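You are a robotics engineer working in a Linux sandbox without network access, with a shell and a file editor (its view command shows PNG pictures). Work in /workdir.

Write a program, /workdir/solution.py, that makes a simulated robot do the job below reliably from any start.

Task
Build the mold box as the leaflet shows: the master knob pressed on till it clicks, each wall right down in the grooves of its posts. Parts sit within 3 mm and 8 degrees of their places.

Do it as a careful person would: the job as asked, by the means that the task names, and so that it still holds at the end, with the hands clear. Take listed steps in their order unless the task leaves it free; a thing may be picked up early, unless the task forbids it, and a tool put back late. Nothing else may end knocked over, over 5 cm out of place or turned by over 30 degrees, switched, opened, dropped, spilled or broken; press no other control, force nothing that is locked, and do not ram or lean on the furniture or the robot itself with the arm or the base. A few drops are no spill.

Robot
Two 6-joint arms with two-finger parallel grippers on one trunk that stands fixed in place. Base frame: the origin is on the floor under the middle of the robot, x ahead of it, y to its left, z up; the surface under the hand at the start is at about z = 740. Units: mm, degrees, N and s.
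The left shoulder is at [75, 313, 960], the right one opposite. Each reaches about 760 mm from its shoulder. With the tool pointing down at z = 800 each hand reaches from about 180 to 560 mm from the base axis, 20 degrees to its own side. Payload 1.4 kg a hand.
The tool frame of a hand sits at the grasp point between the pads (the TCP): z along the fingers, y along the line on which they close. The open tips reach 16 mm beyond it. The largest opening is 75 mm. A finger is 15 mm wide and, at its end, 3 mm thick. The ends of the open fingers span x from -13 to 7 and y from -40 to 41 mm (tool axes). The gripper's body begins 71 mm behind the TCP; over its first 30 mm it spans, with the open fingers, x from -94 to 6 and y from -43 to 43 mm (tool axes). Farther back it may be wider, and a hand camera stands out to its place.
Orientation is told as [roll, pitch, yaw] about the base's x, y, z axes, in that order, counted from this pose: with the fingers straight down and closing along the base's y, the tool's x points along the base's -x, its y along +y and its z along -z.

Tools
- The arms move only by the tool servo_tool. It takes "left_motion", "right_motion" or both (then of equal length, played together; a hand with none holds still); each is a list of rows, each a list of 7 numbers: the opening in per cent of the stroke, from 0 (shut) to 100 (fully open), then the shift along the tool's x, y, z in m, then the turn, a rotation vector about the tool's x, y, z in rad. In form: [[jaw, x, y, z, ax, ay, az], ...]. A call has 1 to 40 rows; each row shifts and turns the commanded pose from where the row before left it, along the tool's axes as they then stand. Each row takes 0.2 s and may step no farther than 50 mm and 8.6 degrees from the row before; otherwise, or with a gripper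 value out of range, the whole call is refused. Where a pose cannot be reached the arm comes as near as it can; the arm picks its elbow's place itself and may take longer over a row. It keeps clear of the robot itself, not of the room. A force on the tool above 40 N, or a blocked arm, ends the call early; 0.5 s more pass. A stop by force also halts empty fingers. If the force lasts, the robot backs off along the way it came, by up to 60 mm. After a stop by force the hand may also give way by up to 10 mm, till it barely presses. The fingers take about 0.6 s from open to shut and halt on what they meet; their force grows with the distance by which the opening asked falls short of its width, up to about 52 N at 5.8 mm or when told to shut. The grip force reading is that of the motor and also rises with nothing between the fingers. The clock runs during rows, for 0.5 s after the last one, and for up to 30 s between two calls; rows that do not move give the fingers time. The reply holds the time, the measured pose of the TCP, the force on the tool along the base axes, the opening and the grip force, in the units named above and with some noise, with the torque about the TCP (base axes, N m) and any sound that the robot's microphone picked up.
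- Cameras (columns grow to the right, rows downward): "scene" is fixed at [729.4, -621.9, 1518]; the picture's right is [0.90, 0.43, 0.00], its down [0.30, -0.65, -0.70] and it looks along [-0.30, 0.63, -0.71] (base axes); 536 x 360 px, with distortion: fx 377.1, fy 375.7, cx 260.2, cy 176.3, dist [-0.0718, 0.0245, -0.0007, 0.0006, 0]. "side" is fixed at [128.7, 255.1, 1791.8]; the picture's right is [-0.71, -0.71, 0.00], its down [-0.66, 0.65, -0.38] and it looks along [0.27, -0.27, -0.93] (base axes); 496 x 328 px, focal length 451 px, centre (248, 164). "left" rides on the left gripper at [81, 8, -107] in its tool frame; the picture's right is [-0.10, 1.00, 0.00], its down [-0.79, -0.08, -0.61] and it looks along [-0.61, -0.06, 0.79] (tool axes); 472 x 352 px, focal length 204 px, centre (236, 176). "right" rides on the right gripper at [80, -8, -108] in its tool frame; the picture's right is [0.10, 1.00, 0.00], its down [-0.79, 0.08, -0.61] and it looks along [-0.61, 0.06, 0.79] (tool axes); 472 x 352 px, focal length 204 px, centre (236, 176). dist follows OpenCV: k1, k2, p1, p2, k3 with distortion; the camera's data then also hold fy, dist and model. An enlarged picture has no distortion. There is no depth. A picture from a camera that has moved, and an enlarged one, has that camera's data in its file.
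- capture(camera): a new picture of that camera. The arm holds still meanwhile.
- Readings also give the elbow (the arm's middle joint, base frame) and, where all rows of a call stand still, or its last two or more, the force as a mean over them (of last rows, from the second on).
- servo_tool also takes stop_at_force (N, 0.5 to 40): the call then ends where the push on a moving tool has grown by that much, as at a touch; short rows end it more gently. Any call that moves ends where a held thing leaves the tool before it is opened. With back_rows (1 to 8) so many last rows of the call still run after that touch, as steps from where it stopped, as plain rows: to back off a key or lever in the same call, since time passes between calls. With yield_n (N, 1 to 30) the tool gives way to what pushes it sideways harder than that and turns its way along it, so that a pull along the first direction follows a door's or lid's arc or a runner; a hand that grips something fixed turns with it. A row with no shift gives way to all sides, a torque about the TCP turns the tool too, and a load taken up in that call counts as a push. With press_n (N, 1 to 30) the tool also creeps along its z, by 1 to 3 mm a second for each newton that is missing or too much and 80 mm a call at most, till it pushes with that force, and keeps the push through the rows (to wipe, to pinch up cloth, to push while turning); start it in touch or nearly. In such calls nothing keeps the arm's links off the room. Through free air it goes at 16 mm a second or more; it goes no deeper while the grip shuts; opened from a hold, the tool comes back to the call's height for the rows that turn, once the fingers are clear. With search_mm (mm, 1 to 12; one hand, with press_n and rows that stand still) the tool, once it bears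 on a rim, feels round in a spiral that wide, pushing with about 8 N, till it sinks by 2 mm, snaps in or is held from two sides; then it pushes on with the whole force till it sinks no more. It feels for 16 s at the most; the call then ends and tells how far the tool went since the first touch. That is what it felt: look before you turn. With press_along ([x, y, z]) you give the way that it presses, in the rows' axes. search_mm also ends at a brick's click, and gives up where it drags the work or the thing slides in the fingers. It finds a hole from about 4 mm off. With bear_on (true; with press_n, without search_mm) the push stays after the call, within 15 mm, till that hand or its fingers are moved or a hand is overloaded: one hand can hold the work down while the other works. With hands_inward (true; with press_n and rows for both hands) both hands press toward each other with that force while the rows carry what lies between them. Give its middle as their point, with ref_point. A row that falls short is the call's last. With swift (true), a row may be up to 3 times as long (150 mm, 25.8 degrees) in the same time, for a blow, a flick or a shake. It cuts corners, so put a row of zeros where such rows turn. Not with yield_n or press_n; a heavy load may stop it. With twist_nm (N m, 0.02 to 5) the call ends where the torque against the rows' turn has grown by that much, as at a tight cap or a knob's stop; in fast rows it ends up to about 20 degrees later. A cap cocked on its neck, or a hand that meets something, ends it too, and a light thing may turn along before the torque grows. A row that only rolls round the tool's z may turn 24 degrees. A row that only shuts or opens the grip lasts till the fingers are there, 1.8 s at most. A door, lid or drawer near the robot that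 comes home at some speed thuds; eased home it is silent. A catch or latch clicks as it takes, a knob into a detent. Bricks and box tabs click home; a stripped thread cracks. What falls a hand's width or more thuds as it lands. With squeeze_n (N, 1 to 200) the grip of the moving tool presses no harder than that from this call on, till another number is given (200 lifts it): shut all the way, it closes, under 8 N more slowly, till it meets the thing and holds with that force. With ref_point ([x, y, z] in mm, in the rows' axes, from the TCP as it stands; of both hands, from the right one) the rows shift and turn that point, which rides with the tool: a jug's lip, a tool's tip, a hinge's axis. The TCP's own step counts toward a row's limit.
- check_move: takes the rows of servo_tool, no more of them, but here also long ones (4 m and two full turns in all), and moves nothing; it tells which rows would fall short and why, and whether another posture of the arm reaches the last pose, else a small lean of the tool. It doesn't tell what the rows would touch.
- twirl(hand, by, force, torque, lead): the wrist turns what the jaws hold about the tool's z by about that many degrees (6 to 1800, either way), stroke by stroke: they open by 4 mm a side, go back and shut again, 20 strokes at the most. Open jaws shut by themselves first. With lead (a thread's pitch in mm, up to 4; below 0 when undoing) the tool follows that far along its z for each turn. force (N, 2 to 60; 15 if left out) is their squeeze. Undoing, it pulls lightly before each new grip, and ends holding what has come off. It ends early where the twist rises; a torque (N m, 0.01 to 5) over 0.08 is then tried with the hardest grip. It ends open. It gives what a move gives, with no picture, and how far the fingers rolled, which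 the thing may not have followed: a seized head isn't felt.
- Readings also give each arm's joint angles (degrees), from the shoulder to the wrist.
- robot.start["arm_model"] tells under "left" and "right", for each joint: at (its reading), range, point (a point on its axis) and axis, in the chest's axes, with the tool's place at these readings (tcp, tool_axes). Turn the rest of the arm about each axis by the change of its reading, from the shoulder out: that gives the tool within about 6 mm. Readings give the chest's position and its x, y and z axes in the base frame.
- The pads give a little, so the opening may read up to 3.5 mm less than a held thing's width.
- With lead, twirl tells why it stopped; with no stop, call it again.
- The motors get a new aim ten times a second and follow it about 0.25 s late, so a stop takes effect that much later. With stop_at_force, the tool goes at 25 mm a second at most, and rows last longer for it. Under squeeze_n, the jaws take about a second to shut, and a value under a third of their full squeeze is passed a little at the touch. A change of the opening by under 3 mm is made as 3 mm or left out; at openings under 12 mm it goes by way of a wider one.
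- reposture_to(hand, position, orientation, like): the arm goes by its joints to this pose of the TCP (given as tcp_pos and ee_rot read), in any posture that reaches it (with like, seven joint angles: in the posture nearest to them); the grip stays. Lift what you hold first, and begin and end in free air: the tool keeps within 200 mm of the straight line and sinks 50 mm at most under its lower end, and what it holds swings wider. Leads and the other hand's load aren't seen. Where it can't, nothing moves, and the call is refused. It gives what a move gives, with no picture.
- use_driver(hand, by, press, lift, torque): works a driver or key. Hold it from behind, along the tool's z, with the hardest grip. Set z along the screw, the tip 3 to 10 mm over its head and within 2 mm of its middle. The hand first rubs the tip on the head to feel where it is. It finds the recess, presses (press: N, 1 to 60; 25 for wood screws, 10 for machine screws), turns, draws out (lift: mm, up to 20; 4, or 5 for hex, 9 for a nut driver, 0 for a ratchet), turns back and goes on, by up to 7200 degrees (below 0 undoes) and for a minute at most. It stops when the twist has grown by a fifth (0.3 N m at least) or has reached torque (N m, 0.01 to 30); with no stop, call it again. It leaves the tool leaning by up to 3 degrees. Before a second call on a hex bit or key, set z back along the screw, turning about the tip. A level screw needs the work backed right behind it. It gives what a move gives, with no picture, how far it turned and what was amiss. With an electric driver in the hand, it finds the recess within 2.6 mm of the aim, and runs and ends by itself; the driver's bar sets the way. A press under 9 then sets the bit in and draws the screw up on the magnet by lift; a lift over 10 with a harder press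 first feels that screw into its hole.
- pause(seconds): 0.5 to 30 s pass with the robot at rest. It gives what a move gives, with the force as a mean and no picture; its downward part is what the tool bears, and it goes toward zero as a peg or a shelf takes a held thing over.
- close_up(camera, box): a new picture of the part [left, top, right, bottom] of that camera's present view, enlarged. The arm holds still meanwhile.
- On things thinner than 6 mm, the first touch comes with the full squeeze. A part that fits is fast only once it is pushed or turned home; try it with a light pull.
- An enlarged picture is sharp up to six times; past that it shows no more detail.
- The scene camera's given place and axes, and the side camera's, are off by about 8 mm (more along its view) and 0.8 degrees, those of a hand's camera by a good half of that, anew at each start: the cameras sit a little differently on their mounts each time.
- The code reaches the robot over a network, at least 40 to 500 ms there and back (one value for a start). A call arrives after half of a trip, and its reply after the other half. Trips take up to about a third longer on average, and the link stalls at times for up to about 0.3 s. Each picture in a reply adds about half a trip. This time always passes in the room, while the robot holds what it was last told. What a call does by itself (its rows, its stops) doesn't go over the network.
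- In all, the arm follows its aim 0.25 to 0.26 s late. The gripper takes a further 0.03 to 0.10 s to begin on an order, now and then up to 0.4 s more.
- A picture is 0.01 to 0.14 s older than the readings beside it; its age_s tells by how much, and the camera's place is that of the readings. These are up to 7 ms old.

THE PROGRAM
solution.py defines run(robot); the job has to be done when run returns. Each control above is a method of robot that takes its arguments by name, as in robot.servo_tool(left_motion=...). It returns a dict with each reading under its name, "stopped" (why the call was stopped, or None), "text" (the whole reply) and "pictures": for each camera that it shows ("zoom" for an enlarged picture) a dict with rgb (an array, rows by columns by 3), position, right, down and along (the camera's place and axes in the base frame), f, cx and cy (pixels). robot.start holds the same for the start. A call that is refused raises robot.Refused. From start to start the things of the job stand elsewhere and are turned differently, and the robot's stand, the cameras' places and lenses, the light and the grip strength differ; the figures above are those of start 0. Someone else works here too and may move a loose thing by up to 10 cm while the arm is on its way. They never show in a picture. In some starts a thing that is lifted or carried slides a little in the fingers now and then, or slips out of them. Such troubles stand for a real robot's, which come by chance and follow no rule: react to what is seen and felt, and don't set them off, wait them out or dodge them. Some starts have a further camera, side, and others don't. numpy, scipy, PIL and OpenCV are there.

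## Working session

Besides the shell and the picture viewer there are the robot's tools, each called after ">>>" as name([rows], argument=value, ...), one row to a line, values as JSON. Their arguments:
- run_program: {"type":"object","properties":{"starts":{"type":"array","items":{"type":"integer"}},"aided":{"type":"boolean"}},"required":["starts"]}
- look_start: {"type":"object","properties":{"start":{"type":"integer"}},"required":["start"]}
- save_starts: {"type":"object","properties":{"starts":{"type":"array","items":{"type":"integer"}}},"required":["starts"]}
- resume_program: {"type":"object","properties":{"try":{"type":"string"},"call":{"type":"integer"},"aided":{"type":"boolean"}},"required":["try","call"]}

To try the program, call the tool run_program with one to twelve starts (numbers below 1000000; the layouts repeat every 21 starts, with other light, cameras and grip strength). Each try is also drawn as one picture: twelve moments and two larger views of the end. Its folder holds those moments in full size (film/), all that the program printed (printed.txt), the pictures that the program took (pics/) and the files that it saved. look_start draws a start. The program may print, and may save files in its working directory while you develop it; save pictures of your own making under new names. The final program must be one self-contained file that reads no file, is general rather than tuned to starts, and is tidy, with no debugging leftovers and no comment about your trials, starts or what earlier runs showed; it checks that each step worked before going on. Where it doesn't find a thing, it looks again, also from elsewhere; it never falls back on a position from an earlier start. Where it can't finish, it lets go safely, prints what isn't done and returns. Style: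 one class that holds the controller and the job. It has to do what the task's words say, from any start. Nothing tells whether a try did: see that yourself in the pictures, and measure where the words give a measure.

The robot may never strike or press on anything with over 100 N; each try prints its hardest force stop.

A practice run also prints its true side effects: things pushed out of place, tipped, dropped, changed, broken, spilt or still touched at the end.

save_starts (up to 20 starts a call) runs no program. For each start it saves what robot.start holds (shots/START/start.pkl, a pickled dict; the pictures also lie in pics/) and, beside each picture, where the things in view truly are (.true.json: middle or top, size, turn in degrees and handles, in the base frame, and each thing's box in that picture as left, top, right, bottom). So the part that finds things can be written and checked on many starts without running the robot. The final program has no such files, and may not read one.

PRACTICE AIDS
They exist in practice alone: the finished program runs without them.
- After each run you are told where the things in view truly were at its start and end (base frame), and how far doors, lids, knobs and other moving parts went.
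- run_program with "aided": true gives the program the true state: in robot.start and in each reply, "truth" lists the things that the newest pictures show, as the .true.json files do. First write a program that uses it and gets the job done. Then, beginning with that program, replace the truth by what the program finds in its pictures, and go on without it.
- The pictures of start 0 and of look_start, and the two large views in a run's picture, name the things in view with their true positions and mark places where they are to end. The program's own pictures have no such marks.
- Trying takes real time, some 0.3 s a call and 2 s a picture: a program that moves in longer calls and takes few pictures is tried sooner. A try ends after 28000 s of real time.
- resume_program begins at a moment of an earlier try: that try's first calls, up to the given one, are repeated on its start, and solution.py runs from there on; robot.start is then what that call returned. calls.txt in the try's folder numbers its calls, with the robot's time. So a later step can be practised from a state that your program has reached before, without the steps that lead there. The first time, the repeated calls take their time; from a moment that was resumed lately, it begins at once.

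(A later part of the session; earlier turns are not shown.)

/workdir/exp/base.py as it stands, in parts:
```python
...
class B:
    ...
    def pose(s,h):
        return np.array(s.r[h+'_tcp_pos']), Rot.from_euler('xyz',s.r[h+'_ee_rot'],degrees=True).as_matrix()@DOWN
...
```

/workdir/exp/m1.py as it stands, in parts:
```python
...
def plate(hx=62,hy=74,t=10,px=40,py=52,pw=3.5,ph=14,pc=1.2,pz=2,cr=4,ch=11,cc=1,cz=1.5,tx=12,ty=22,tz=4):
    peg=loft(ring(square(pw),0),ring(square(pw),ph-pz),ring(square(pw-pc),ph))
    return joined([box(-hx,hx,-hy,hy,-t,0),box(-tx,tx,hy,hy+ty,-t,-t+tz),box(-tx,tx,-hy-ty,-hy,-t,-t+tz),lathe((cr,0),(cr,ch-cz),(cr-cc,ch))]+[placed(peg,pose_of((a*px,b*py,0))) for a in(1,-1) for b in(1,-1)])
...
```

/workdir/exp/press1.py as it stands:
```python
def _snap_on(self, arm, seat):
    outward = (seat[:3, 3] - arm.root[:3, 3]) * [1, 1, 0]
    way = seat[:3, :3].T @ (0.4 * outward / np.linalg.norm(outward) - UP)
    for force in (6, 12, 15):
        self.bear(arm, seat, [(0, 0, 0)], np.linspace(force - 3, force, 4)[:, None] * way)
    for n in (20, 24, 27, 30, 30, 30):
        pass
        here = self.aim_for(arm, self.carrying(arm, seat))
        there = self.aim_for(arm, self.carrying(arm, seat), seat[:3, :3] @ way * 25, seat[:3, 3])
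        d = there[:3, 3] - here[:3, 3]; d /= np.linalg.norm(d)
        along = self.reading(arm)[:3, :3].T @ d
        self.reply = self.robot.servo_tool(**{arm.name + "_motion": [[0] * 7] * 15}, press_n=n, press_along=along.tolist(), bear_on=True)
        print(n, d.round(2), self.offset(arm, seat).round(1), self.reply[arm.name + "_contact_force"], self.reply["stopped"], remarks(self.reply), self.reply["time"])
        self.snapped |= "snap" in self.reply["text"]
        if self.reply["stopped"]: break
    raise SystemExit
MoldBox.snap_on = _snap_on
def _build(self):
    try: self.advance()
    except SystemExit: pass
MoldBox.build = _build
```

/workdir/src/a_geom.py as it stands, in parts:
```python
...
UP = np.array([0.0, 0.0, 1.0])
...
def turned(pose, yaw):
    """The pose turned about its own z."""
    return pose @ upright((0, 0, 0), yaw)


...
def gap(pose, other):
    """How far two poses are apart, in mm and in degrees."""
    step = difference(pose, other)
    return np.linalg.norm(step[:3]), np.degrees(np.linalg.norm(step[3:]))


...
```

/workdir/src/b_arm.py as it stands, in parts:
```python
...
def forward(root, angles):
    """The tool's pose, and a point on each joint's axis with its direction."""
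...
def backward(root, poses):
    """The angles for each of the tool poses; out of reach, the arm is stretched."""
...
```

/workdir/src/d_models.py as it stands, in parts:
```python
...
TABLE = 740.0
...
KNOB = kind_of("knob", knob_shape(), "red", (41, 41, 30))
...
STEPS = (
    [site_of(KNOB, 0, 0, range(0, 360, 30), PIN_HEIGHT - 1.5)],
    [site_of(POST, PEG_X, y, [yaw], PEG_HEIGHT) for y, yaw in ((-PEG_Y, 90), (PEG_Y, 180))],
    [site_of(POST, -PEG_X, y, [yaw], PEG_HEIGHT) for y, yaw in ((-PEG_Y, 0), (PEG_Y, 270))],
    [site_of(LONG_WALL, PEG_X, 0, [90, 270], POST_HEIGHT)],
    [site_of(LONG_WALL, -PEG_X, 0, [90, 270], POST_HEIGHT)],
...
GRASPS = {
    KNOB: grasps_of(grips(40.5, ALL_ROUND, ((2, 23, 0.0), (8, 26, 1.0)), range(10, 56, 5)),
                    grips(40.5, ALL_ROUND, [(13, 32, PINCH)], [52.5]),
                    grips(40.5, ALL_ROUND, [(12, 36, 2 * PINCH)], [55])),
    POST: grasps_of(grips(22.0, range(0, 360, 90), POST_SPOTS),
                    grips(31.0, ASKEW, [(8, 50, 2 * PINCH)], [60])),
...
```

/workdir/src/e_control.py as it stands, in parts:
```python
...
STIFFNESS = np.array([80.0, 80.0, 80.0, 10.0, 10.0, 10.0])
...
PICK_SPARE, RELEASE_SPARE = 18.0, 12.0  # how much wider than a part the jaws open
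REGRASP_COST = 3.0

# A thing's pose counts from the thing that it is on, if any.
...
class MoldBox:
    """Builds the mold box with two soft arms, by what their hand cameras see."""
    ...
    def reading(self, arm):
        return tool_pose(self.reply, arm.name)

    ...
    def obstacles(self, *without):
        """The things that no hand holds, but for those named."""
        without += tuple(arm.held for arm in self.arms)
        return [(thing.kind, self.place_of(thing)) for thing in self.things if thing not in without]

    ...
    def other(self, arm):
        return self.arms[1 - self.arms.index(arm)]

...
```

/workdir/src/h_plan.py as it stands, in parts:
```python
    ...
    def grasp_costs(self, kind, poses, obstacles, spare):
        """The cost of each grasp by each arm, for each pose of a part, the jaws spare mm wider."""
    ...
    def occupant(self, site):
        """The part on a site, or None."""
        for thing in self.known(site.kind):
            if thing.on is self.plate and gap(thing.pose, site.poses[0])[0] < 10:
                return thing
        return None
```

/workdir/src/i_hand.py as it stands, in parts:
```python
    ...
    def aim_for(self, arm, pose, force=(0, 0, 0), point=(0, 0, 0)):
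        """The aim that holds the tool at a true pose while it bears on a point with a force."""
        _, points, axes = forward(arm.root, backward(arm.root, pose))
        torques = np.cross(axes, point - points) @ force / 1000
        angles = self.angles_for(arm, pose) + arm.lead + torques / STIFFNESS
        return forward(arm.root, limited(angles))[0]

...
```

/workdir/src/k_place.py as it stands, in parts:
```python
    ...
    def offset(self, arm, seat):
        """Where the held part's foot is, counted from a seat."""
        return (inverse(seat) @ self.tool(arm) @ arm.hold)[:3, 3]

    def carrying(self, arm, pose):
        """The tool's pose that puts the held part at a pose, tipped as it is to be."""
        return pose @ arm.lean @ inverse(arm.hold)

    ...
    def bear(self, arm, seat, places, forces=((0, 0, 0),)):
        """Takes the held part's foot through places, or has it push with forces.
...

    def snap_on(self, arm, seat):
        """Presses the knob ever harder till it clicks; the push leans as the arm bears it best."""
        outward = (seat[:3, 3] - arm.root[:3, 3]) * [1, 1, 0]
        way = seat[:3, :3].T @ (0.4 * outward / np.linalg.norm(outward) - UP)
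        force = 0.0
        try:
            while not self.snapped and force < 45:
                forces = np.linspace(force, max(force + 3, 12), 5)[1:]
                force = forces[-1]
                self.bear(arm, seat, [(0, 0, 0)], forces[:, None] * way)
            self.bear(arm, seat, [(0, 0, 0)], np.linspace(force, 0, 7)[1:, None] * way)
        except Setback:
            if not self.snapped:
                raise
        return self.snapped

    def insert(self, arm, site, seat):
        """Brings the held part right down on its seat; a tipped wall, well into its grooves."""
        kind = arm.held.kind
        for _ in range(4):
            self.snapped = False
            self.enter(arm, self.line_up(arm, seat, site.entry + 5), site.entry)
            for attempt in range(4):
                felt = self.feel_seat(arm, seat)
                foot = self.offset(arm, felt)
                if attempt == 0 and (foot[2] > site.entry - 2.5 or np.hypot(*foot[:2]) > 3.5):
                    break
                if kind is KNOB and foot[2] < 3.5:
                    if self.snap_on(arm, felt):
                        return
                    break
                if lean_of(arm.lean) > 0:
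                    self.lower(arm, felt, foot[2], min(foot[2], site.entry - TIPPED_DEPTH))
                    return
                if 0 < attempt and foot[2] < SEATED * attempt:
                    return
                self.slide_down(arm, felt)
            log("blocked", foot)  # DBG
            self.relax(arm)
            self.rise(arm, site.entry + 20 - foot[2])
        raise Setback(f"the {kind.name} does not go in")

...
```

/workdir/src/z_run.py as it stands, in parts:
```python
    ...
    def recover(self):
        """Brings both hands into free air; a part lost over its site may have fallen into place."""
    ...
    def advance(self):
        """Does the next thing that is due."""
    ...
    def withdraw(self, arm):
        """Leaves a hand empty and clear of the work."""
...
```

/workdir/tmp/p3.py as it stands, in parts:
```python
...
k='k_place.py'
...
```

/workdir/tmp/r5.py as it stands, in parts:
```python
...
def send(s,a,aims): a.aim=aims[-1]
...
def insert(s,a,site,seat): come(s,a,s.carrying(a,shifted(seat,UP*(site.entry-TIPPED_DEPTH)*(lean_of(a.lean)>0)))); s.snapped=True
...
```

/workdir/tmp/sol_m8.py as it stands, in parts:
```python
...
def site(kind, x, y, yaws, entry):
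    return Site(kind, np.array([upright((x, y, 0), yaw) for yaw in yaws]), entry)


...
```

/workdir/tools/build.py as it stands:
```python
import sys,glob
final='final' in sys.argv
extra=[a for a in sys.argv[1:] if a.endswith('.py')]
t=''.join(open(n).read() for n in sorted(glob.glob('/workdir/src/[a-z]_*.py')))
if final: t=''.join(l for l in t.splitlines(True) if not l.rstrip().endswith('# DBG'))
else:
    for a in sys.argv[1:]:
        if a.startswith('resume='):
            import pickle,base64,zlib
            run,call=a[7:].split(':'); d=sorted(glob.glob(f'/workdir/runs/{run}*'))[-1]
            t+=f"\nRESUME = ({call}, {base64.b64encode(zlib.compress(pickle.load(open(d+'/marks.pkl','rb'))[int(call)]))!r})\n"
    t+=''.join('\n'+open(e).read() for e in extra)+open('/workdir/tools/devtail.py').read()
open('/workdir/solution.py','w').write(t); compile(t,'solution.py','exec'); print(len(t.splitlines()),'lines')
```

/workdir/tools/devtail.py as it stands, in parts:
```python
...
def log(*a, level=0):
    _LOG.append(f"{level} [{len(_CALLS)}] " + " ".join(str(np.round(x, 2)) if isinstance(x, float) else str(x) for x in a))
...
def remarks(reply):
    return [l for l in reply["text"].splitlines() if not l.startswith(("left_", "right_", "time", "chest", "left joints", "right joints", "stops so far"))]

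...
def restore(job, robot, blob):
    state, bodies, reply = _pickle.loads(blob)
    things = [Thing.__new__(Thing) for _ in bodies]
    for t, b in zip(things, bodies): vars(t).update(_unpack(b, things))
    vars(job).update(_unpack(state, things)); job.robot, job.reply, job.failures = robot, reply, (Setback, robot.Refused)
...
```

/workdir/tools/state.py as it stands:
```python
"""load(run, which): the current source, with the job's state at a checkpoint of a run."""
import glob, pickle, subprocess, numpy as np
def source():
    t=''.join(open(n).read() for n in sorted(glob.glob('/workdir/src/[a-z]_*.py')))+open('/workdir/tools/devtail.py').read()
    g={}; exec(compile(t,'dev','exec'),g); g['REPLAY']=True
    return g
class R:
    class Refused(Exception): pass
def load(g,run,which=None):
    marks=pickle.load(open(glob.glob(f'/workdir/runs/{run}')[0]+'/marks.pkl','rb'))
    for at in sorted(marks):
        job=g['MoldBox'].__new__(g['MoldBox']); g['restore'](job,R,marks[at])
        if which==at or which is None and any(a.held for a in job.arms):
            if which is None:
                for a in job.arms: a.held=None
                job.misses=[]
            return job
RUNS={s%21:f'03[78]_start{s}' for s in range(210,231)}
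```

>>> resume_program(try="050_start357", call=96)

```text
start 357: the program ran to its end; ended at 196 s after 19 calls; force stops 0; side effects: mb master is still touched; picture: runs/052_start357/film.png
truly, at the start (base frame, mm): corner post middle [370.0, -3.0, 765.0], turned 109.0 degrees; corner post middle [462.0, -73.0, 765.0], turned -79.0 degrees; corner post middle [415.0, -132.0, 765.0], turned 91.0 degrees; corner post middle [612.0, -291.0, 765.0], turned 82.0 degrees; long mold wall middle [367.0, 267.0, 769.0], turned -72.0 degrees; short mold wall middle [409.0, 280.0, 769.0], turned -72.0 degrees; long mold wall middle [451.0, 294.0, 769.0], turned -72.0 degrees; short mold wall middle [493.0, 307.0, 769.0], turned -72.0 degrees; master knob middle [618.0, -132.0, 755.0], turned 66.0 degrees; wall holder middle [430.0, 287.0, 748.0], turned -72.0 degrees
truly, at the end (base frame, mm): corner post middle [370.0, -3.0, 765.0], turned 109.0 degrees; corner post middle [462.0, -73.0, 765.0], turned -79.0 degrees; corner post middle [415.0, -132.0, 765.0], turned 91.0 degrees; corner post middle [612.0, -291.0, 765.0], turned 82.0 degrees; long mold wall middle [367.0, 267.0, 769.0], turned -72.0 degrees; short mold wall middle [409.0, 280.0, 769.0], turned -72.0 degrees; long mold wall middle [451.0, 294.0, 769.0], turned -72.0 degrees; short mold wall middle [493.0, 307.0, 769.0], turned -72.0 degrees; master knob middle [519.0, 50.0, 767.0], turned 77.0 degrees; wall holder middle [430.0, 287.0, 748.0], turned -72.0 degrees; leaflet middle [778.0, 65.0, 873.0], turned -94.0 degrees
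20 [-0.36 -0.19 -0.91] [ 0.6  1.6 -3.7] [-4.5, -2.2, 23.3] None [] 190.3
24 [-0.36 -0.19 -0.91] [ 0.9  0.8 -5.5] [-7.9, -5.5, 27.5] None ['heard: snap'] 193.9
27 [-0.36 -0.19 -0.91] [ 1.5 -2.5 -0.2] [-0.6, -1.4, 2.2] stopped in row 10 (right hand): the arm was blocked; the commanded pose is now the measured one ['stopped in row 10 (right hand): the arm was blocked; the commanded pose is now the measured one'] 196.4
```

```bash
cd /workdir && python3 tools/build.py exp/press1.py resume=050_start373:106
```

```text
2156 lines
```

>>> resume_program(try="050_start373", call=106)

```text
start 373: the program ran to its end; ended at 226 s after 24 calls; force stops 0; side effects: mb master is still touched; picture: runs/053_start373/film.png
truly, at the start (base frame, mm): corner post middle [392.0, 96.0, 765.0], turned 2.0 degrees; corner post middle [541.0, -134.0, 765.0], turned 33.0 degrees; corner post middle [423.0, -258.0, 765.0], turned 14.0 degrees; corner post middle [419.0, -334.0, 765.0], turned -139.0 degrees; long mold wall middle [389.0, 316.0, 769.0], turned -57.0 degrees; short mold wall middle [426.0, 341.0, 769.0], turned -57.0 degrees; long mold wall middle [463.0, 365.0, 769.0], turned -57.0 degrees; short mold wall middle [500.0, 389.0, 769.0], turned -57.0 degrees; master knob middle [657.0, -34.0, 755.0], turned 164.0 degrees; wall holder middle [444.0, 353.0, 748.0], turned -57.0 degrees
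truly, at the end (base frame, mm): corner post middle [392.0, 96.0, 765.0], turned 2.0 degrees; corner post middle [541.0, -134.0, 765.0], turned 33.0 degrees; corner post middle [423.0, -258.0, 765.0], turned 14.0 degrees; corner post middle [419.0, -334.0, 765.0], turned -139.0 degrees; long mold wall middle [389.0, 316.0, 769.0], turned -57.0 degrees; short mold wall middle [426.0, 341.0, 769.0], turned -57.0 degrees; long mold wall middle [463.0, 365.0, 769.0], turned -57.0 degrees; short mold wall middle [500.0, 389.0, 769.0], turned -57.0 degrees; master knob middle [519.0, 99.0, 769.0], turned -176.0 degrees; wall holder middle [444.0, 353.0, 748.0], turned -57.0 degrees; leaflet middle [794.0, 230.0, 873.0], turned -97.0 degrees
20 [-0.53 -0.42 -0.74] [3.5 1.1 3.1] [7.4, 6.3, -2.6] stopped in row 15 (right hand): the arm was blocked (hand on something outside); the commanded pose is now the measured one ['stopped in row 15 (right hand): the arm was blocked (hand on something outside); the commanded pose is now the measured one'] 225.5
```

```bash
cd /workdir && python3 tools/build.py final && cmp solution.py tmp/final_v2.py && grep -n -i "knob" src/d_models.py && sed -n '/^def tool_axes/,/^$/p;/^def knob_grasps/,/^$/p' src/*.py && sed -n '/^Grasps/,$p' src/d_models.py
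```

```text
2021 lines
69:def knob_shape():
70:    """The knob's head has eight flats, the first of them towards +x."""
99:KNOB = kind_of("knob", knob_shape(), "red", (41, 41, 30))
104:COUNTS = {LEAFLET: 1, HOLDER: 1, KNOB: 1, POST: 4, LONG_WALL: 2, SHORT_WALL: 2}
105:SEARCH_YAWS = {HOLDER: range(0, 180, 15), POST: range(0, 360, 15), KNOB: range(0, 45, 15)}
118:    [site_of(KNOB, 0, 0, range(0, 360, 30), PIN_HEIGHT - 1.5)],
148:    KNOB: grasps_of(grips(40.5, ALL_ROUND, ((2, 23, 0.0), (8, 26, 1.0)), range(10, 56, 5)),
167:    across = hold[1, :3] * [1, 1, 0] if kind is KNOB else np.round(hold[1, :3])
178:    degrees = 3.0 if kind is KNOB else (1.0, 4.0, 1.0)
def tool_axes(yaw, tilt):
    """Fingers down, turned by yaw, and with their tips swung forward by tilt."""
    return rotation(UP * np.radians(yaw)) @ rotation([0, -np.radians(tilt), 0]) @ TOOL_DOWN

Grasps = namedtuple("Grasps", "poses widths drawbacks")


def grips(width, yaws, spots, tilts=range(-20, 66, 5)):
    """Each spot is the TCP's distance back from the part's middle, its height and a drawback."""
    return [(upright((0, 0, 0), yaw) @ pose_of((-back, 0, z), tool_axes(0, tilt)), width, drawback)
            for yaw, (back, z, drawback), tilt in product(yaws, spots, tilts)]


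def grasps_of(*lists):
    """All the grips of some lists, as arrays."""
    return Grasps(*map(np.array, zip(*sum(lists, []))))


PINCH = 14.0  # from this drawback on, a grasp is a mere pinch, only good for fetching a far part
ALL_ROUND = range(0, 360, 15)
ASKEW = [yaw for yaw in ALL_ROUND if yaw % 90]
POST_SPOTS = ((0, 38, 0.0), (7, 44, 1.0), (10, 50, 3.0), (16, 50, PINCH))
WALL_SPOTS = ((0, 38, 0.0), (10, 38, 0.3), (-10, 38, 0.5), (20, 40, 1.0), (0, 46, 2.0),
              (12, 47, 2.5))
GRASPS = {
    KNOB: grasps_of(grips(40.5, ALL_ROUND, ((2, 23, 0.0), (8, 26, 1.0)), range(10, 56, 5)),
                    grips(40.5, ALL_ROUND, [(13, 32, PINCH)], [52.5]),
                    grips(40.5, ALL_ROUND, [(12, 36, 2 * PINCH)], [55])),
    POST: grasps_of(grips(22.0, range(0, 360, 90), POST_SPOTS),
                    grips(31.0, ASKEW, [(8, 50, 2 * PINCH)], [60])),
    LONG_WALL: grasps_of(grips(4.0, (0, 180), WALL_SPOTS)),
    SHORT_WALL: grasps_of(grips(4.0, (0, 180), WALL_SPOTS)),
}

# A wall has play: where the hand reaches no other way, it may be tipped a little in its slot, or
# as it enters its grooves. Each way to tip it comes with a drawback.
LEANS = [(pose_of(matrix=rotation([np.radians(angle), 0, 0])), drawback) for angle, drawback in
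         ((0, 0), (3, 4), (-3, 4), (6, 7), (-6, 7), (9, 11), (-9, 11))]
TIPPED_DEPTH = 12.0
FINGERTIP = 16.0


def squared(hold, kind):
    """A part's pose in the tool, set square and midway between the pads."""
    across = hold[1, :3] * [1, 1, 0] if kind is KNOB else np.round(hold[1, :3])
    turn = Rotation.align_vectors([[0, 1, 0]], [hold[:3, :3] @ across])[0].as_matrix()
    hold = pose_of(matrix=turn) @ hold
    return shifted(hold, [0, -apply(hold, (kind.low + kind.high) / 2)[1], 0])


def believed_held(pose, tool, kind):
    """A belief in a held part's pose, which the pads fix in three ways out of six."""
    rates = np.eye(6)
    rates[:3, 3:] = np.cross(np.eye(3), tool[:3, 3] - pose[:3, 3]).T
    rates = np.kron(np.eye(2), tool[:3, :3].T) @ rates
    degrees = 3.0 if kind is KNOB else (1.0, 4.0, 1.0)
    return pose, rates.T @ believed(pose, (3.0, 0.7, 3.0), degrees)[1] @ rates


FULL_OPENING = 75.0
FINGER_RINGS = ((-68, -94, 4.0, 27.0), (-45, -60.8, 3.07, 19.6), (-6.7, -24.2, 0.08, 4.75),
                (16, -6.6, 0.0, 1.87))


def finger_rings(opening, side):
    """A finger's cross-sections from its root to its tip, in the tool's frame."""
    return [ring(rectangle(back, 7, *sorted(side * (opening / 2 + np.array([inner, outer])))), z)
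            for z, back, inner, outer in FINGER_RINGS]


def hand_shape(opening):
    """The gripper; only the fingers' ends are known well enough to have edges."""
    fingers = [finger_rings(opening, side) for side in (1, -1)]
    edges = np.concatenate([loft_edges(rings[1:]) for rings in fingers])
    pieces = [loft(*rings[at:at + 2]) for rings in fingers for at in range(3)]
    return Shape(edges[edges[:, :2, 2].max(axis=1) > -40],
                 joined(pieces + [box(-94, 9, -50, 50, -170, -62)]).solids)


# The robot's own bulk: a hand with its camera, the beam between the shoulders, and an arm's link.
HAND = kind_of("hand", joined([box(-94, 9, -62, 62, -240, -62), box(-60, 9, -45, 45, -62, 16),
                               box(9, 102, -28, 28, -135, -92)]), "dark", (204, 124, 256), -240)
BEAM = kind_of("beam", box(-150, 185, -435, 435, -170, -85), "dark", (335, 870, 85), -170)
LINK = kind_of("link", box(-55, 55, -55, 55, -40, 300), "dark", (110, 110, 340), -40)


def lattice(low, high, step):
    """Points on the faces of a box."""
    axes = [np.linspace(a, b, int(np.ceil((b - a) / step)) + 1) for a, b in zip(low, high)]
    points = np.array(list(product(*axes)))
    return points[((points == low) | (points == high)).any(axis=1)]


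def hand_points(opening):
    """Points over the fingers, and over the rest of the hand with its camera."""
    fingers = []
    for side in (1, -1):
        rings = np.array(finger_rings(opening, side))
        for first, last, count in zip(rings[:-1], rings[1:], (2, 5, 5)):
            for section in np.linspace(first, last, count + 1)[1:]:
                across = int(np.ptp(section[:, 0]) / 10) + 2
                fingers += [np.linspace(section[0], section[1], across),
                            np.linspace(section[3], section[2], across)]
    gripper = lattice((-94, -62, -105), (9, 62, -68), 22)
    wrist = lattice((-85, -42, -210), (0, 42, -125), 45)
    camera = lattice((62, -28, -135), (102, 28, -92), 22)
    bracket = lattice((15, -8, -125), (60, 8, -100), 25)
    return np.vstack(fingers), np.vstack([gripper, wrist, camera, bracket])
```

```bash
cd /workdir && cat > tmp/comp.py <<'E'
import sys,glob,pickle,numpy as np
sys.path.insert(0,'tools')
import state
g=state.source(); globals().update({k:v for k,v in g.items() if not k.startswith('__')})
np.set_printoptions(precision=2,suppress=True,linewidth=200)
def comp(root,tool,point):
    _,points,axes=forward(root,backward(root,tool))
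    J=np.cross(axes,point-points); T=np.cross(axes,tool[:3,3]-points)
    return T.T@(J/STIFFNESS[:,None])/1000, J/STIFFNESS[:,None]/1000
def best(C,lean):
    ws=[np.array([l*np.cos(a),l*np.sin(a),-1]) for l in np.linspace(0,lean,4) for a in np.radians(range(0,360,10))]
    return min((np.linalg.norm(C@w),tuple(w.round(2))) for w in ws)
for run in sorted(glob.glob('runs/03[78]_start*')+glob.glob('runs/050_*')):
    name=run.split('/')[1]
    try: marks=pickle.load(open(run+'/marks.pkl','rb'))
    except Exception: continue
    job=None
    for at in sorted(marks):
        j=MoldBox.__new__(MoldBox)
        try: restore(j,state.R,marks[at])
        except Exception as e: continue
        if any(a.held and a.held.kind is KNOB for a in j.arms): job=j; break
    if job is None: continue
    arm=[a for a in job.arms if a.held][0]; idx=job.arms.index(arm); site=arm.site
    goals=job.goals(site,arm.held)
    goal=min(goals,key=lambda goal: goal.costs[idx,arm.grasp]); seat=goal.seat
    if seat[2,3]==TABLE: print(name,'staged'); continue
    tool=seat@GRASPS[KNOB].poses[arm.grasp]
    C,J=comp(arm.root,tool,seat[:3,3])
    out=(seat[:3,3]-arm.root[:3,3])*[1,1,0]; d=np.linalg.norm(out); way=0.4*out/d-UP
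    tilt=np.degrees(np.arccos(-tool[2,2]))
    opts=[]
    seats=job.plate.pose@site.poses
    direct=job.grasp_costs(KNOB,seats,job.obstacles(arm.held),RELEASE_SPARE)
    for si,s in enumerate(seats):
        for gi in np.flatnonzero(direct[si,idx]<goal.costs[idx,arm.grasp]+1.5):
            if gi%2: continue
            t=s@GRASPS[KNOB].poses[gi]
            opts.append((np.linalg.norm(comp(arm.root,t,s[:3,3])[0]@way),round(np.degrees(np.arccos(-t[2,2]))),round(direct[si,idx,gi],1)))
    o=min(opts)
    print(name,arm.name,f"d {d:.0f} tilt {tilt:.0f} cost {goal.costs[idx,arm.grasp]:.1f} now {np.linalg.norm(C@way):.2f} bestway {best(C,0.4)[0]:.2f} {best(C,0.4)[1]} .55: {best(C,0.55)[0]:.2f} | best grasp {o[0]:.2f} {o[1:]} other d {np.linalg.norm((seat[:2,3]-job.other(arm).root[:2,3])):.0f}".replace('np.float64',''))
E
python3 tmp/comp.py
```

```text
037_start210 right d 577 tilt 30 cost 0.5 now 4.16 bestway 4.17 ((0.31), (0.26), (-1.0)) .55: 3.21 | best grasp 3.97 (30, (0.7)) other d 524
037_start211 right d 580 tilt 30 cost 0.5 now 4.21 bestway 4.22 ((0.31), (0.26), (-1.0)) .55: 3.27 | best grasp 4.03 (30, (1.4)) other d 522
037_start212 right d 555 tilt 30 cost 0.5 now 3.56 bestway 3.54 ((0.35), (0.2), (-1.0)) .55: 2.95 | best grasp 3.36 (20, (0.5)) other d 553
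037_start213 right d 533 tilt 20 cost 0.4 now 3.04 bestway 3.03 ((0.35), (0.2), (-1.0)) .55: 2.88 | best grasp 3.01 (20, (0.5)) other d 578
037_start214 right d 547 tilt 45 cost 1.0 now 4.60 bestway 4.59 ((0.35), (0.2), (-1.0)) .55: 3.46 | best grasp 3.23 (20, (0.5)) other d 542
037_start215 right d 545 tilt 45 cost 1.2 now 4.18 bestway 4.15 ((0.38), (0.14), (-1.0)) .55: 3.21 | best grasp 3.19 (20, (0.5)) other d 548
037_start216 left d 493 tilt 25 cost 0.4 now 2.68 bestway 2.60 ((0.31), (-0.26), (-1.0)) .55: 2.66 | best grasp 2.43 (20, (0.5)) other d 607
037_start217 right d 606 tilt 35 cost 0.6 now 5.07 bestway 5.07 ((0.31), (0.26), (-1.0)) .55: 3.97 | best grasp 4.71 (30, (1.9)) other d 494
037_start218 right d 608 tilt 35 cost 0.6 now 5.14 bestway 5.14 ((0.31), (0.26), (-1.0)) .55: 4.02 | best grasp 5.06 (40, (1.3)) other d 503
037_start219 left d 547 tilt 50 cost 1.6 now 5.75 bestway 5.77 ((0.35), (-0.2), (-1.0)) .55: 4.49 | best grasp 3.23 (20, (0.5)) other d 540
037_start220 right d 576 tilt 30 cost 0.4 now 4.06 bestway 4.07 ((0.35), (0.2), (-1.0)) .55: 3.17 | best grasp 3.95 (30, (0.5)) other d 527
037_start221 right d 523 tilt 35 cost 0.6 now 3.51 bestway 3.52 ((0.35), (0.2), (-1.0)) .55: 2.49 | best grasp 2.85 (20, (0.5)) other d 576
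038_start222 right d 575 tilt 25 cost 0.5 now 3.83 bestway 3.84 ((0.31), (0.26), (-1.0)) .55: 3.12 | best grasp 3.94 (30, (0.5)) other d 524
038_start223 right d 503 tilt 10 cost 0.3 now 3.06 bestway 3.05 ((0.38), (0.14), (-1.0)) .55: 3.02 | best grasp 2.57 (20, (0.5)) other d 613
038_start224 right d 569 tilt 25 cost 0.4 now 3.73 bestway 3.73 ((0.31), (0.26), (-1.0)) .55: 3.04 | best grasp 3.84 (30, (0.5)) other d 534
038_start225 right d 581 tilt 30 cost 0.5 now 4.15 bestway 4.16 ((0.31), (0.26), (-1.0)) .55: 3.28 | best grasp 4.04 (30, (1.5)) other d 518
038_start226 right d 623 tilt 50 cost 1.6 now 7.08 bestway 7.08 ((0.31), (0.26), (-1.0)) .55: 5.81 | best grasp 5.50 (40, (2.9)) other d 503
038_start227 right d 545 tilt 35 cost 0.6 now 3.66 bestway 3.64 ((0.31), (0.26), (-1.0)) .55: 2.79 | best grasp 3.19 (20, (0.5)) other d 567
038_start228 right d 616 tilt 40 cost 0.7 now 5.53 bestway 5.53 ((0.31), (0.26), (-1.0)) .55: 4.42 | best grasp 5.36 (40, (1.1)) other d 562
038_start229 left d 487 tilt 25 cost 0.4 now 2.46 bestway 2.42 ((0.35), (-0.2), (-1.0)) .55: 2.35 | best grasp 2.35 (20, (0.5)) other d 596
038_start230 right d 581 tilt 30 cost 0.5 now 4.16 bestway 4.17 ((0.31), (0.26), (-1.0)) .55: 3.28 | best grasp 4.05 (30, (1.4)) other d 521
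038_start244 right d 502 tilt 10 cost 0.3 now 3.03 bestway 3.04 ((0.38), (0.14), (-1.0)) .55: 3.00 | best grasp 2.56 (20, (0.5)) other d 612
038_start249 right d 617 tilt 40 cost 0.7 now 5.55 bestway 5.55 ((0.31), (0.26), (-1.0)) .55: 4.44 | best grasp 5.38 (40, (1.2)) other d 562
038_start250 left d 487 tilt 25 cost 0.4 now 2.44 bestway 2.45 ((0.38), (-0.14), (-1.0)) .55: 1.94 | best grasp 2.35 (20, (0.5)) other d 596
050_start350 right d 568 tilt 25 cost 0.4 now 3.70 bestway 3.72 ((0.35), (0.2), (-1.0)) .55: 3.03 | best grasp 3.82 (30, (0.5)) other d 535
050_start354 right d 617 tilt 40 cost 0.7 now 5.55 bestway 5.55 ((0.31), (0.26), (-1.0)) .55: 4.43 | best grasp 5.38 (40, (1.1)) other d 562
050_start357 right d 577 tilt 30 cost 0.5 now 4.08 bestway 4.09 ((0.35), (0.2), (-1.0)) .55: 3.20 | best grasp 3.97 (30, (0.7)) other d 522
050_start373 right d 628 tilt 50 cost 1.6 now 7.18 bestway 7.18 ((0.31), (0.26), (-1.0)) .55: 5.92 | best grasp 5.86 (40, (0.7)) other d 501
050_start376 left d 486 tilt 25 cost 0.4 now 2.45 bestway 2.41 ((0.35), (-0.2), (-1.0)) .55: 2.34 | best grasp 2.34 (20, (0.5)) other d 594
```

```bash
cd /workdir && cat > exp/press2.py <<'E'
def _thrust(self, arm, seat, force):
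    outward = (seat[:3, 3] - arm.root[:3, 3]) * [1, 1, 0]
    tool = self.carrying(arm, seat)
    for lean in np.arange(0.4, 0.71, 0.025):
        push = force * (lean * outward / np.linalg.norm(outward) - UP)
        lead = gap(self.aim_for(arm, tool, push, seat[:3, 3]), self.aim_for(arm, tool))[0]
        if lead < 105:
            break
    self.last = (round(lean, 2), round(lead))
    return seat[:3, :3].T @ push
def _snap_on(self, arm, seat):
    force = 0.0
    while force < 39:
        forces = np.linspace(force, max(force + 3, 12), 5)[1:]
        force = forces[-1]
        try: self.bear(arm, seat, [(0, 0, 0)], [_thrust(self, arm, seat, f) for f in forces])
        except Setback as e:
            print(force, self.last, e, self.snapped); raise SystemExit
        print(force, self.last, round(gap(arm.aim, self.reading(arm))[0]), self.offset(arm, seat).round(1), self.reply[arm.name + "_contact_force"], remarks(self.reply))
    self.bear(arm, seat, [(0, 0, 0)], [_thrust(self, arm, seat, f) for f in np.linspace(force, 0, 7)[1:]])
    raise SystemExit
MoldBox.snap_on = _snap_on
def _build(self):
    try: self.advance()
    except SystemExit: pass
MoldBox.build = _build
E
python3 tools/build.py exp/press2.py resume=050_start357:96
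```

```text
2161 lines
```

>>> resume_program(try="050_start357", call=96)

```text
start 357: the program ran to its end; ended at 207 s after 30 calls; force stops 1, the hardest at 40 N; side effects: mb master is still touched; picture: runs/054_start357/film.png
truly, at the start (base frame, mm): corner post middle [370.0, -3.0, 765.0], turned 109.0 degrees; corner post middle [462.0, -73.0, 765.0], turned -79.0 degrees; corner post middle [415.0, -132.0, 765.0], turned 91.0 degrees; corner post middle [612.0, -291.0, 765.0], turned 82.0 degrees; long mold wall middle [367.0, 267.0, 769.0], turned -72.0 degrees; short mold wall middle [409.0, 280.0, 769.0], turned -72.0 degrees; long mold wall middle [451.0, 294.0, 769.0], turned -72.0 degrees; short mold wall middle [493.0, 307.0, 769.0], turned -72.0 degrees; master knob middle [618.0, -132.0, 755.0], turned 66.0 degrees; wall holder middle [430.0, 287.0, 748.0], turned -72.0 degrees
truly, at the end (base frame, mm): corner post middle [370.0, -3.0, 765.0], turned 109.0 degrees; corner post middle [462.0, -73.0, 765.0], turned -79.0 degrees; corner post middle [415.0, -132.0, 765.0], turned 91.0 degrees; corner post middle [612.0, -291.0, 765.0], turned 82.0 degrees; long mold wall middle [367.0, 267.0, 769.0], turned -72.0 degrees; short mold wall middle [409.0, 280.0, 769.0], turned -72.0 degrees; long mold wall middle [451.0, 294.0, 769.0], turned -72.0 degrees; short mold wall middle [493.0, 307.0, 769.0], turned -72.0 degrees; master knob middle [519.0, 50.0, 767.0], turned 78.0 degrees; wall holder middle [430.0, 287.0, 748.0], turned -72.0 degrees; leaflet middle [778.0, 65.0, 873.0], turned -94.0 degrees
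12.0 (np.float64(0.4), 49) 50 [ 0.5  1.7 -1.7] [-5.6, -5.1, 12.0] []
15.0 (np.float64(0.4), 62) 62 [ 0.3  1.5 -2.6] [-7.8, -7.0, 14.7] []
18.0 (np.float64(0.4), 74) 74 [ 0.2  1.5 -3.1] [-7.4, -6.1, 17.9] []
21.0 (np.float64(0.4), 86) 85 [ 0.4  2.1 -3.6] [-3.5, -3.0, 20.2] []
24.0 (np.float64(0.4), 99) 97 [-0.9  0.3 -4.4] [-9.2, -7.7, 23.7] []
27.0 (np.float64(0.45), 102) 100 [-0.6  0.4 -4.7] [-11.3, -8.9, 27.0] []
30.0 (np.float64(0.5), 104) 102 [ 0.8  1.  -5.1] [-7.2, -4.5, 29.2] []
33.0 (np.float64(0.58), 101) 98 [ 0.7  0.3 -6. ] [-10.9, -7.8, 30.9] ['heard: snap']
36.0 (np.float64(0.63), 101) the right arm was stopped in row 4 (right hand): the force on the tool passed its limit at 40 N (the readings are from after the stop); the commanded pose is now the measured one True
```

```bash
cd /workdir && python3 tools/build.py exp/press2.py resume=050_start373:106
```

```text
2161 lines
```

>>> resume_program(try="050_start373", call=106)

```text
start 373: the program ran to its end; ended at 270 s after 49 calls; force stops 1, the hardest at 40 N; side effects: mb master is still touched; picture: runs/055_start373/film.png
truly, at the start (base frame, mm): corner post middle [392.0, 96.0, 765.0], turned 2.0 degrees; corner post middle [541.0, -134.0, 765.0], turned 33.0 degrees; corner post middle [423.0, -258.0, 765.0], turned 14.0 degrees; corner post middle [419.0, -334.0, 765.0], turned -139.0 degrees; long mold wall middle [389.0, 316.0, 769.0], turned -57.0 degrees; short mold wall middle [426.0, 341.0, 769.0], turned -57.0 degrees; long mold wall middle [463.0, 365.0, 769.0], turned -57.0 degrees; short mold wall middle [500.0, 389.0, 769.0], turned -57.0 degrees; master knob middle [657.0, -34.0, 755.0], turned 164.0 degrees; wall holder middle [444.0,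 353.0, 748.0], turned -57.0 degrees
truly, at the end (base frame, mm): corner post middle [392.0, 96.0, 765.0], turned 2.0 degrees; corner post middle [541.0, -134.0, 765.0], turned 33.0 degrees; corner post middle [423.0, -258.0, 765.0], turned 14.0 degrees; corner post middle [419.0, -334.0, 765.0], turned -139.0 degrees; long mold wall middle [389.0, 316.0, 769.0], turned -57.0 degrees; short mold wall middle [426.0, 341.0, 769.0], turned -57.0 degrees; long mold wall middle [463.0, 365.0, 769.0], turned -57.0 degrees; short mold wall middle [500.0, 389.0, 769.0], turned -57.0 degrees; master knob middle [519.0, 100.0, 767.0], turned -175.0 degrees; wall holder middle [444.0, 353.0, 748.0], turned -57.0 degrees; leaflet middle [794.0, 230.0, 873.0], turned -97.0 degrees
12.0 (np.float64(0.4), 81) 82 [-1.6 -0.7 -1.2] [-7.7, -8.0, 13.8] []
15.0 (np.float64(0.4), 100) 101 [-2.1 -1.4 -1.7] [-7.7, -6.2, 15.6] []
18.0 (np.float64(0.53), 102) 103 [-2.  -1.3 -1.9] [-12.7, -10.0, 20.6] []
21.0 (np.float64(0.63), 103) 104 [-1.7 -0.4 -2. ] [-13.0, -11.5, 22.2] []
24.0 (np.float64(0.7), 104) 104 [-1.4 -0.2 -3.3] [-14.9, -14.1, 25.0] ['heard: snap']
27.0 (np.float64(0.7), 117) 117 [-1.2 -1.5 -3.5] [-19.1, -17.3, 28.6] []
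30.0 (np.float64(0.7), 129) the right arm was stopped in row 4 (right hand): the force on the tool passed its limit at 40 N (the readings are from after the stop); the commanded pose is now the measured one True
```

```bash
cd /workdir && cat > exp/press3.py <<'E'
TWIST = 3.0
def _thrust(self, arm, seat, force):
    outward = (seat[:3, 3] - arm.root[:3, 3]) * [1, 1, 0]
    tool = self.carrying(arm, seat)
    for lean in np.arange(0.4, 0.71, 0.025):
        push = force * (lean * outward / np.linalg.norm(outward) - UP)
        lead = gap(self.aim_for(arm, tool, push, seat[:3, 3]), self.aim_for(arm, tool))[0]
        if lead < 110:
            break
    self.last = (round(float(lean), 2), round(lead))
    return push
def _snap_on(self, arm, seat):
    force = 0.0
    while force < 36 and not self.snapped:
        forces = np.linspace(force, max(force + 2, 12), 5)[1:]
        force = forces[-1]
        forces = np.r_[forces, [force] * 4]
        twists = TWIST * np.sin(np.linspace(0, 2 * np.pi, 9)[1:])
        try: self.send(arm, [self.aim_for(arm, self.carrying(arm, turned(seat, t)), _thrust(self, arm, seat, f), seat[:3, 3]) for f, t in zip(forces, twists)])
        except Setback as e:
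            print(force, self.last, e, self.snapped); raise SystemExit
        print(force, self.last, round(gap(arm.aim, self.reading(arm))[0]), self.offset(arm, seat).round(1), self.reply[arm.name + "_contact_force"], remarks(self.reply))
    self.send(arm, [self.aim_for(arm, self.carrying(arm, seat), _thrust(self, arm, seat, f), seat[:3, 3]) for f in np.linspace(force, 0, 7)[1:]])
    raise SystemExit
MoldBox.snap_on = _snap_on
def _build(self):
    try: self.advance()
    except SystemExit: pass
MoldBox.build = _build
E
grep -n -A4 "^def turned" src/a_geom.py; python3 tools/build.py exp/press3.py resume=050_start357:96
```

```text
59:def turned(pose, yaw):
60-    """The pose turned about its own z."""
61-    return pose @ upright((0, 0, 0), yaw)
62-
63-
2164 lines
```

>>> resume_program(try="050_start357", call=96)

```text
start 357: the program ran to its end; ended at 211 s after 25 calls; force stops 0; side effects: mb master is still touched; picture: runs/056_start357/film.png
truly, at the start (base frame, mm): corner post middle [370.0, -3.0, 765.0], turned 109.0 degrees; corner post middle [462.0, -73.0, 765.0], turned -79.0 degrees; corner post middle [415.0, -132.0, 765.0], turned 91.0 degrees; corner post middle [612.0, -291.0, 765.0], turned 82.0 degrees; long mold wall middle [367.0, 267.0, 769.0], turned -72.0 degrees; short mold wall middle [409.0, 280.0, 769.0], turned -72.0 degrees; long mold wall middle [451.0, 294.0, 769.0], turned -72.0 degrees; short mold wall middle [493.0, 307.0, 769.0], turned -72.0 degrees; master knob middle [618.0, -132.0, 755.0], turned 66.0 degrees; wall holder middle [430.0, 287.0, 748.0], turned -72.0 degrees
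truly, at the end (base frame, mm): corner post middle [370.0, -3.0, 765.0], turned 109.0 degrees; corner post middle [462.0, -73.0, 765.0], turned -79.0 degrees; corner post middle [415.0, -132.0, 765.0], turned 91.0 degrees; corner post middle [612.0, -291.0, 765.0], turned 82.0 degrees; long mold wall middle [367.0, 267.0, 769.0], turned -72.0 degrees; short mold wall middle [409.0, 280.0, 769.0], turned -72.0 degrees; long mold wall middle [451.0, 294.0, 769.0], turned -72.0 degrees; short mold wall middle [493.0, 307.0, 769.0], turned -72.0 degrees; master knob middle [519.0, 50.0, 767.0], turned 77.0 degrees; wall holder middle [430.0, 287.0, 748.0], turned -72.0 degrees; leaflet middle [778.0, 65.0, 873.0], turned -94.0 degrees
12.0 (0.4, 49) 53 [ 0.8  0.7 -0.5] [5.2, 2.1, 12.5] []
14.0 (0.4, 57) 61 [ 0.2  0.4 -1.3] [-0.5, 0.8, 13.7] []
16.0 (0.4, 66) 69 [-0.2 -1.2 -1.5] [-0.2, 1.1, 16.0] []
18.0 (0.4, 74) 76 [-0.4 -0.2 -2.3] [-2.8, -0.4, 19.4] []
20.0 (0.4, 82) 84 [-0.1  0.3 -2.8] [-4.2, -3.1, 20.8] []
22.0 (0.4, 90) 91 [-1.  -0.9 -3.6] [-11.2, -8.9, 22.1] []
24.0 (0.4, 98) 99 [-0.3  1.1 -3.7] [-6.4, -6.0, 24.0] []
26.0 (0.4, 107) 106 [-1.1 -0.4 -4.8] [-3.3, -1.8, 24.7] ['heard: snap']
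```

```bash
cd /workdir && python3 tools/build.py exp/press3.py resume=050_start376:104
```

```text
2164 lines
```

>>> resume_program(try="050_start376", call=104)

```text
start 376: the program ran to its end; ended at 232 s after 28 calls; force stops 0; side effects: mb master is still touched; picture: runs/057_start376/film.png
truly, at the start (base frame, mm): corner post middle [395.0, 54.0, 765.0], turned -170.0 degrees; corner post middle [485.0, -167.0, 765.0], turned 148.0 degrees; corner post middle [703.0, -136.0, 765.0], turned -77.0 degrees; corner post middle [758.0, -108.0, 765.0], turned -160.0 degrees; long mold wall middle [381.0, 371.0, 769.0], turned -124.0 degrees; short mold wall middle [417.0, 347.0, 769.0], turned -124.0 degrees; long mold wall middle [454.0, 322.0, 769.0], turned -124.0 degrees; short mold wall middle [491.0, 298.0, 769.0], turned -124.0 degrees; master knob middle [531.0, -38.0, 755.0], turned -93.0 degrees; wall holder middle [436.0, 334.0, 748.0], turned -124.0 degrees
truly, at the end (base frame, mm): corner post middle [395.0, 54.0, 765.0], turned -170.0 degrees; corner post middle [485.0, -167.0, 765.0], turned 148.0 degrees; corner post middle [703.0, -136.0, 765.0], turned -77.0 degrees; corner post middle [758.0, -108.0, 765.0], turned -160.0 degrees; long mold wall middle [381.0, 371.0, 769.0], turned -124.0 degrees; short mold wall middle [417.0, 347.0, 769.0], turned -124.0 degrees; long mold wall middle [454.0, 322.0, 769.0], turned -124.0 degrees; short mold wall middle [491.0, 298.0, 769.0], turned -124.0 degrees; master knob middle [519.0, 100.0, 767.0], turned -118.0 degrees; wall holder middle [436.0, 334.0, 748.0], turned -124.0 degrees; leaflet middle [820.0, 164.0, 873.0], turned -103.0 degrees
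12.0 (0.4, 29) 32 [ 0.5 -0.5 -0.7] [0.6, 1.5, 11.5] []
14.0 (0.4, 33) 36 [ 0.8  0.7 -1.2] [-1.8, 1.3, 14.6] []
16.0 (0.4, 38) 40 [ 0.7  0.3 -1.6] [-3.0, 1.9, 16.5] []
18.0 (0.4, 43) 44 [ 1.4  1.  -2.2] [-2.2, 2.2, 18.2] []
20.0 (0.4, 48) 49 [ 0.2 -0.2 -2.8] [-9.1, 4.1, 18.6] []
22.0 (0.4, 52) 53 [ 1.2  0.8 -3.1] [-4.4, 3.0, 22.0] []
24.0 (0.4, 57) 57 [ 0.6  0.3 -3.7] [-8.8, 4.1, 23.3] []
26.0 (0.4, 62) 61 [ 1.7  1.3 -4. ] [-2.3, 1.9, 23.7] []
28.0 (0.4, 66) 64 [ 0.8  1.  -5.4] [-6.3, 3.5, 26.5] ['heard: snap']
```

```bash
cd /workdir && cp -r src tmp/src_v2 && python3 - <<'E'
p='src/k_place.py'; t=open(p).read()
a=t.index('    def snap_on(self'); b=t.index('    def insert(self')
t=t[:a]+'''    def thrust(self, arm, seat, force, twist=0.0):
        """The aim that presses the knob down with a force, twisted a little about its pin.

        The push leans outward, which spares the shoulder; more so where the aim would lead far.
        """
        outward = (seat[:3, 3] - arm.root[:3, 3]) * [1, 1, 0]
        tool = self.carrying(arm, turned(seat, twist))
        unloaded = self.aim_for(arm, tool)
        for lean in np.linspace(0.4, 0.7, 13):
            push = force * (lean * outward / np.linalg.norm(outward) - UP)
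            aim = self.aim_for(arm, tool, push, seat[:3, 3])
            if gap(aim, unloaded)[0] < LONGEST_LEAD:
                break
        return aim

    def snap_on(self, arm, seat):
        """Presses the knob ever harder till it clicks, twisting it to and fro against friction."""
        force, twists = 0.0, 3 * np.sin(np.linspace(0, 2 * np.pi, 9)[1:])
        try:
            while not self.snapped and force < 45:
                forces = np.linspace(force, max(force + 2, 10), 9)[1:]
                force = forces[-1]
                self.send(arm, [self.thrust(arm, seat, *row) for row in zip(forces, twists)])
                log("press", force, gap(arm.aim, self.reading(arm))[0], self.offset(arm, seat), self.reply[arm.name + "_contact_force"])  # DBG
            self.send(arm, [self.thrust(arm, seat, less) for less in np.linspace(force, 0, 7)[1:]])
        except Setback:
            if not self.snapped:
                raise
        return self.snapped

'''+t[b:]
open(p,'w').write(t)
p='src/e_control.py'; t=open(p).read()
t=t.replace('''REGRASP_COST = 3.0
''','''LONGEST_LEAD = 110.0  # how far an aim may lie ahead of the tool before the arm counts as blocked
REGRASP_COST = 3.0
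''')
open(p,'w').write(t)
E
cat > exp/knob_only.py <<'E'
def _build(self):
    for _ in range(6):
        try:
            self.advance()
        except self.failures as e:
            print("SETBACK", e); self.recover()
        if self.occupant(STEPS[0][0]) and not self.unchecked: break
    print("\n".join(l for l in _LOG if " press " in l or "remark" in l or "stands" in l))
    for arm in self.arms: self.withdraw(arm)
MoldBox.build = _build
E
python3 tools/build.py exp/knob_only.py resume=050_start354:78
```

```text
2160 lines
```

>>> resume_program(try="050_start354", call=78)

```text
start 354: the program ran to its end; ended at 240 s after 33 calls; force stops 0; side effects: none; picture: runs/058_start354/film.png
truly, at the start (base frame, mm): corner post middle [441.0, -9.0, 765.0], turned 151.0 degrees; corner post middle [501.0, -121.0, 765.0], turned -65.0 degrees; corner post middle [498.0, -231.0, 765.0], turned -167.0 degrees; corner post middle [673.0, -318.0, 765.0], turned -97.0 degrees; long mold wall middle [422.0, 231.0, 769.0], turned -95.0 degrees; short mold wall middle [466.0, 227.0, 769.0], turned -95.0 degrees; long mold wall middle [510.0, 223.0, 769.0], turned -95.0 degrees; short mold wall middle [554.0, 219.0, 769.0], turned -95.0 degrees; master knob middle [595.0, -104.0, 755.0], turned 72.0 degrees; wall holder middle [488.0, 225.0, 748.0], turned -95.0 degrees
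truly, at the end (base frame, mm): corner post middle [441.0, -9.0, 765.0], turned 151.0 degrees; corner post middle [501.0, -121.0, 765.0], turned -65.0 degrees; corner post middle [498.0, -231.0, 765.0], turned -167.0 degrees; corner post middle [673.0, -318.0, 765.0], turned -97.0 degrees; long mold wall middle [422.0, 231.0, 769.0], turned -95.0 degrees; short mold wall middle [466.0, 227.0, 769.0], turned -95.0 degrees; long mold wall middle [510.0, 223.0, 769.0], turned -95.0 degrees; short mold wall middle [554.0, 219.0, 769.0], turned -95.0 degrees; master knob middle [569.0, 50.0, 767.0], turned 152.0 degrees; wall holder middle [488.0, 225.0, 748.0], turned -95.0 degrees
0 [17] press 10.0 57.8 [-0.76  0.26 -1.64] [-7.5, -5.0, 11.5]
0 [18] press 12.0 67.9 [-2.55 -0.81 -2.53] [-13.5, -8.5, 13.7]
0 [19] press 14.0 78.25 [-1.09  0.43 -2.99] [-12.5, -8.1, 15.6]
0 [20] press 16.0 88.51 [-2.32 -0.02 -3.47] [-13.9, -8.0, 16.6]
0 [21] press 18.0 99.35 [-0.44  1.09 -3.8 ] [-4.0, -2.4, 17.8]
0 [22] press 20.0 109.28 [-1.28  0.88 -4.51] [-10.4, -6.1, 20.8]
0 [23] press 22.0 108.57 [-1.21  0.63 -4.91] [-11.6, -7.9, 21.5]
0 [24] remark ['heard: snap']
0 [24] press 24.0 105.39 [-1.28  0.4  -5.99] [-12.4, -8.3, 23.7]
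0 [30] stands knob [ 0.12 -0.14  0.38 -0.27 -0.04 -0.1 ] 0.77 282 2
```

```bash
cd /workdir && python3 tools/build.py exp/knob_only.py resume=050_start373:106
```

```text
2160 lines
```

>>> resume_program(try="050_start373", call=106)

```text
start 373: the program ran to its end; ended at 245 s after 33 calls; force stops 0; side effects: none; picture: runs/059_start373/film.png
truly, at the start (base frame, mm): corner post middle [392.0, 96.0, 765.0], turned 2.0 degrees; corner post middle [541.0, -134.0, 765.0], turned 33.0 degrees; corner post middle [423.0, -258.0, 765.0], turned 14.0 degrees; corner post middle [419.0, -334.0, 765.0], turned -139.0 degrees; long mold wall middle [389.0, 316.0, 769.0], turned -57.0 degrees; short mold wall middle [426.0, 341.0, 769.0], turned -57.0 degrees; long mold wall middle [463.0, 365.0, 769.0], turned -57.0 degrees; short mold wall middle [500.0, 389.0, 769.0], turned -57.0 degrees; master knob middle [657.0, -34.0, 755.0], turned 164.0 degrees; wall holder middle [444.0, 353.0, 748.0], turned -57.0 degrees
truly, at the end (base frame, mm): corner post middle [392.0, 96.0, 765.0], turned 2.0 degrees; corner post middle [541.0, -134.0, 765.0], turned 33.0 degrees; corner post middle [423.0, -258.0, 765.0], turned 14.0 degrees; corner post middle [419.0, -334.0, 765.0], turned -139.0 degrees; long mold wall middle [389.0, 316.0, 769.0], turned -57.0 degrees; short mold wall middle [426.0, 341.0, 769.0], turned -57.0 degrees; long mold wall middle [463.0, 365.0, 769.0], turned -57.0 degrees; short mold wall middle [500.0, 389.0, 769.0], turned -57.0 degrees; master knob middle [519.0, 100.0, 767.0], turned -177.0 degrees; wall holder middle [444.0, 353.0, 748.0], turned -57.0 degrees
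0 [18] press 10.0 70.99 [-0.84 -1.11 -0.19] [1.8, 3.2, 9.1]
0 [19] press 12.0 83.89 [-1.23 -0.36 -0.73] [-1.0, -1.5, 12.7]
0 [20] press 14.0 96.7 [-1.49 -1.43 -1.2 ] [-2.2, -1.9, 15.0]
0 [21] press 16.0 109.48 [-1.91 -1.85 -1.73] [-4.7, -3.5, 17.5]
0 [22] press 18.0 108.76 [-1.55 -1.59 -2.06] [-7.0, -4.8, 19.4]
0 [23] press 20.0 108.89 [-1.27 -1.53 -2.23] [-8.9, -7.2, 20.3]
0 [24] remark ['heard: snap']
0 [24] press 22.0 106.08 [-0.65 -1.   -3.42] [-10.5, -8.4, 22.6]
0 [30] stands knob [-0.05  0.04  0.44  0.08  0.16 -0.93] 0.84 258 2
```

```bash
cd /workdir && python3 tools/build.py exp/knob_only.py resume=050_start357:96
```

```text
2160 lines
```

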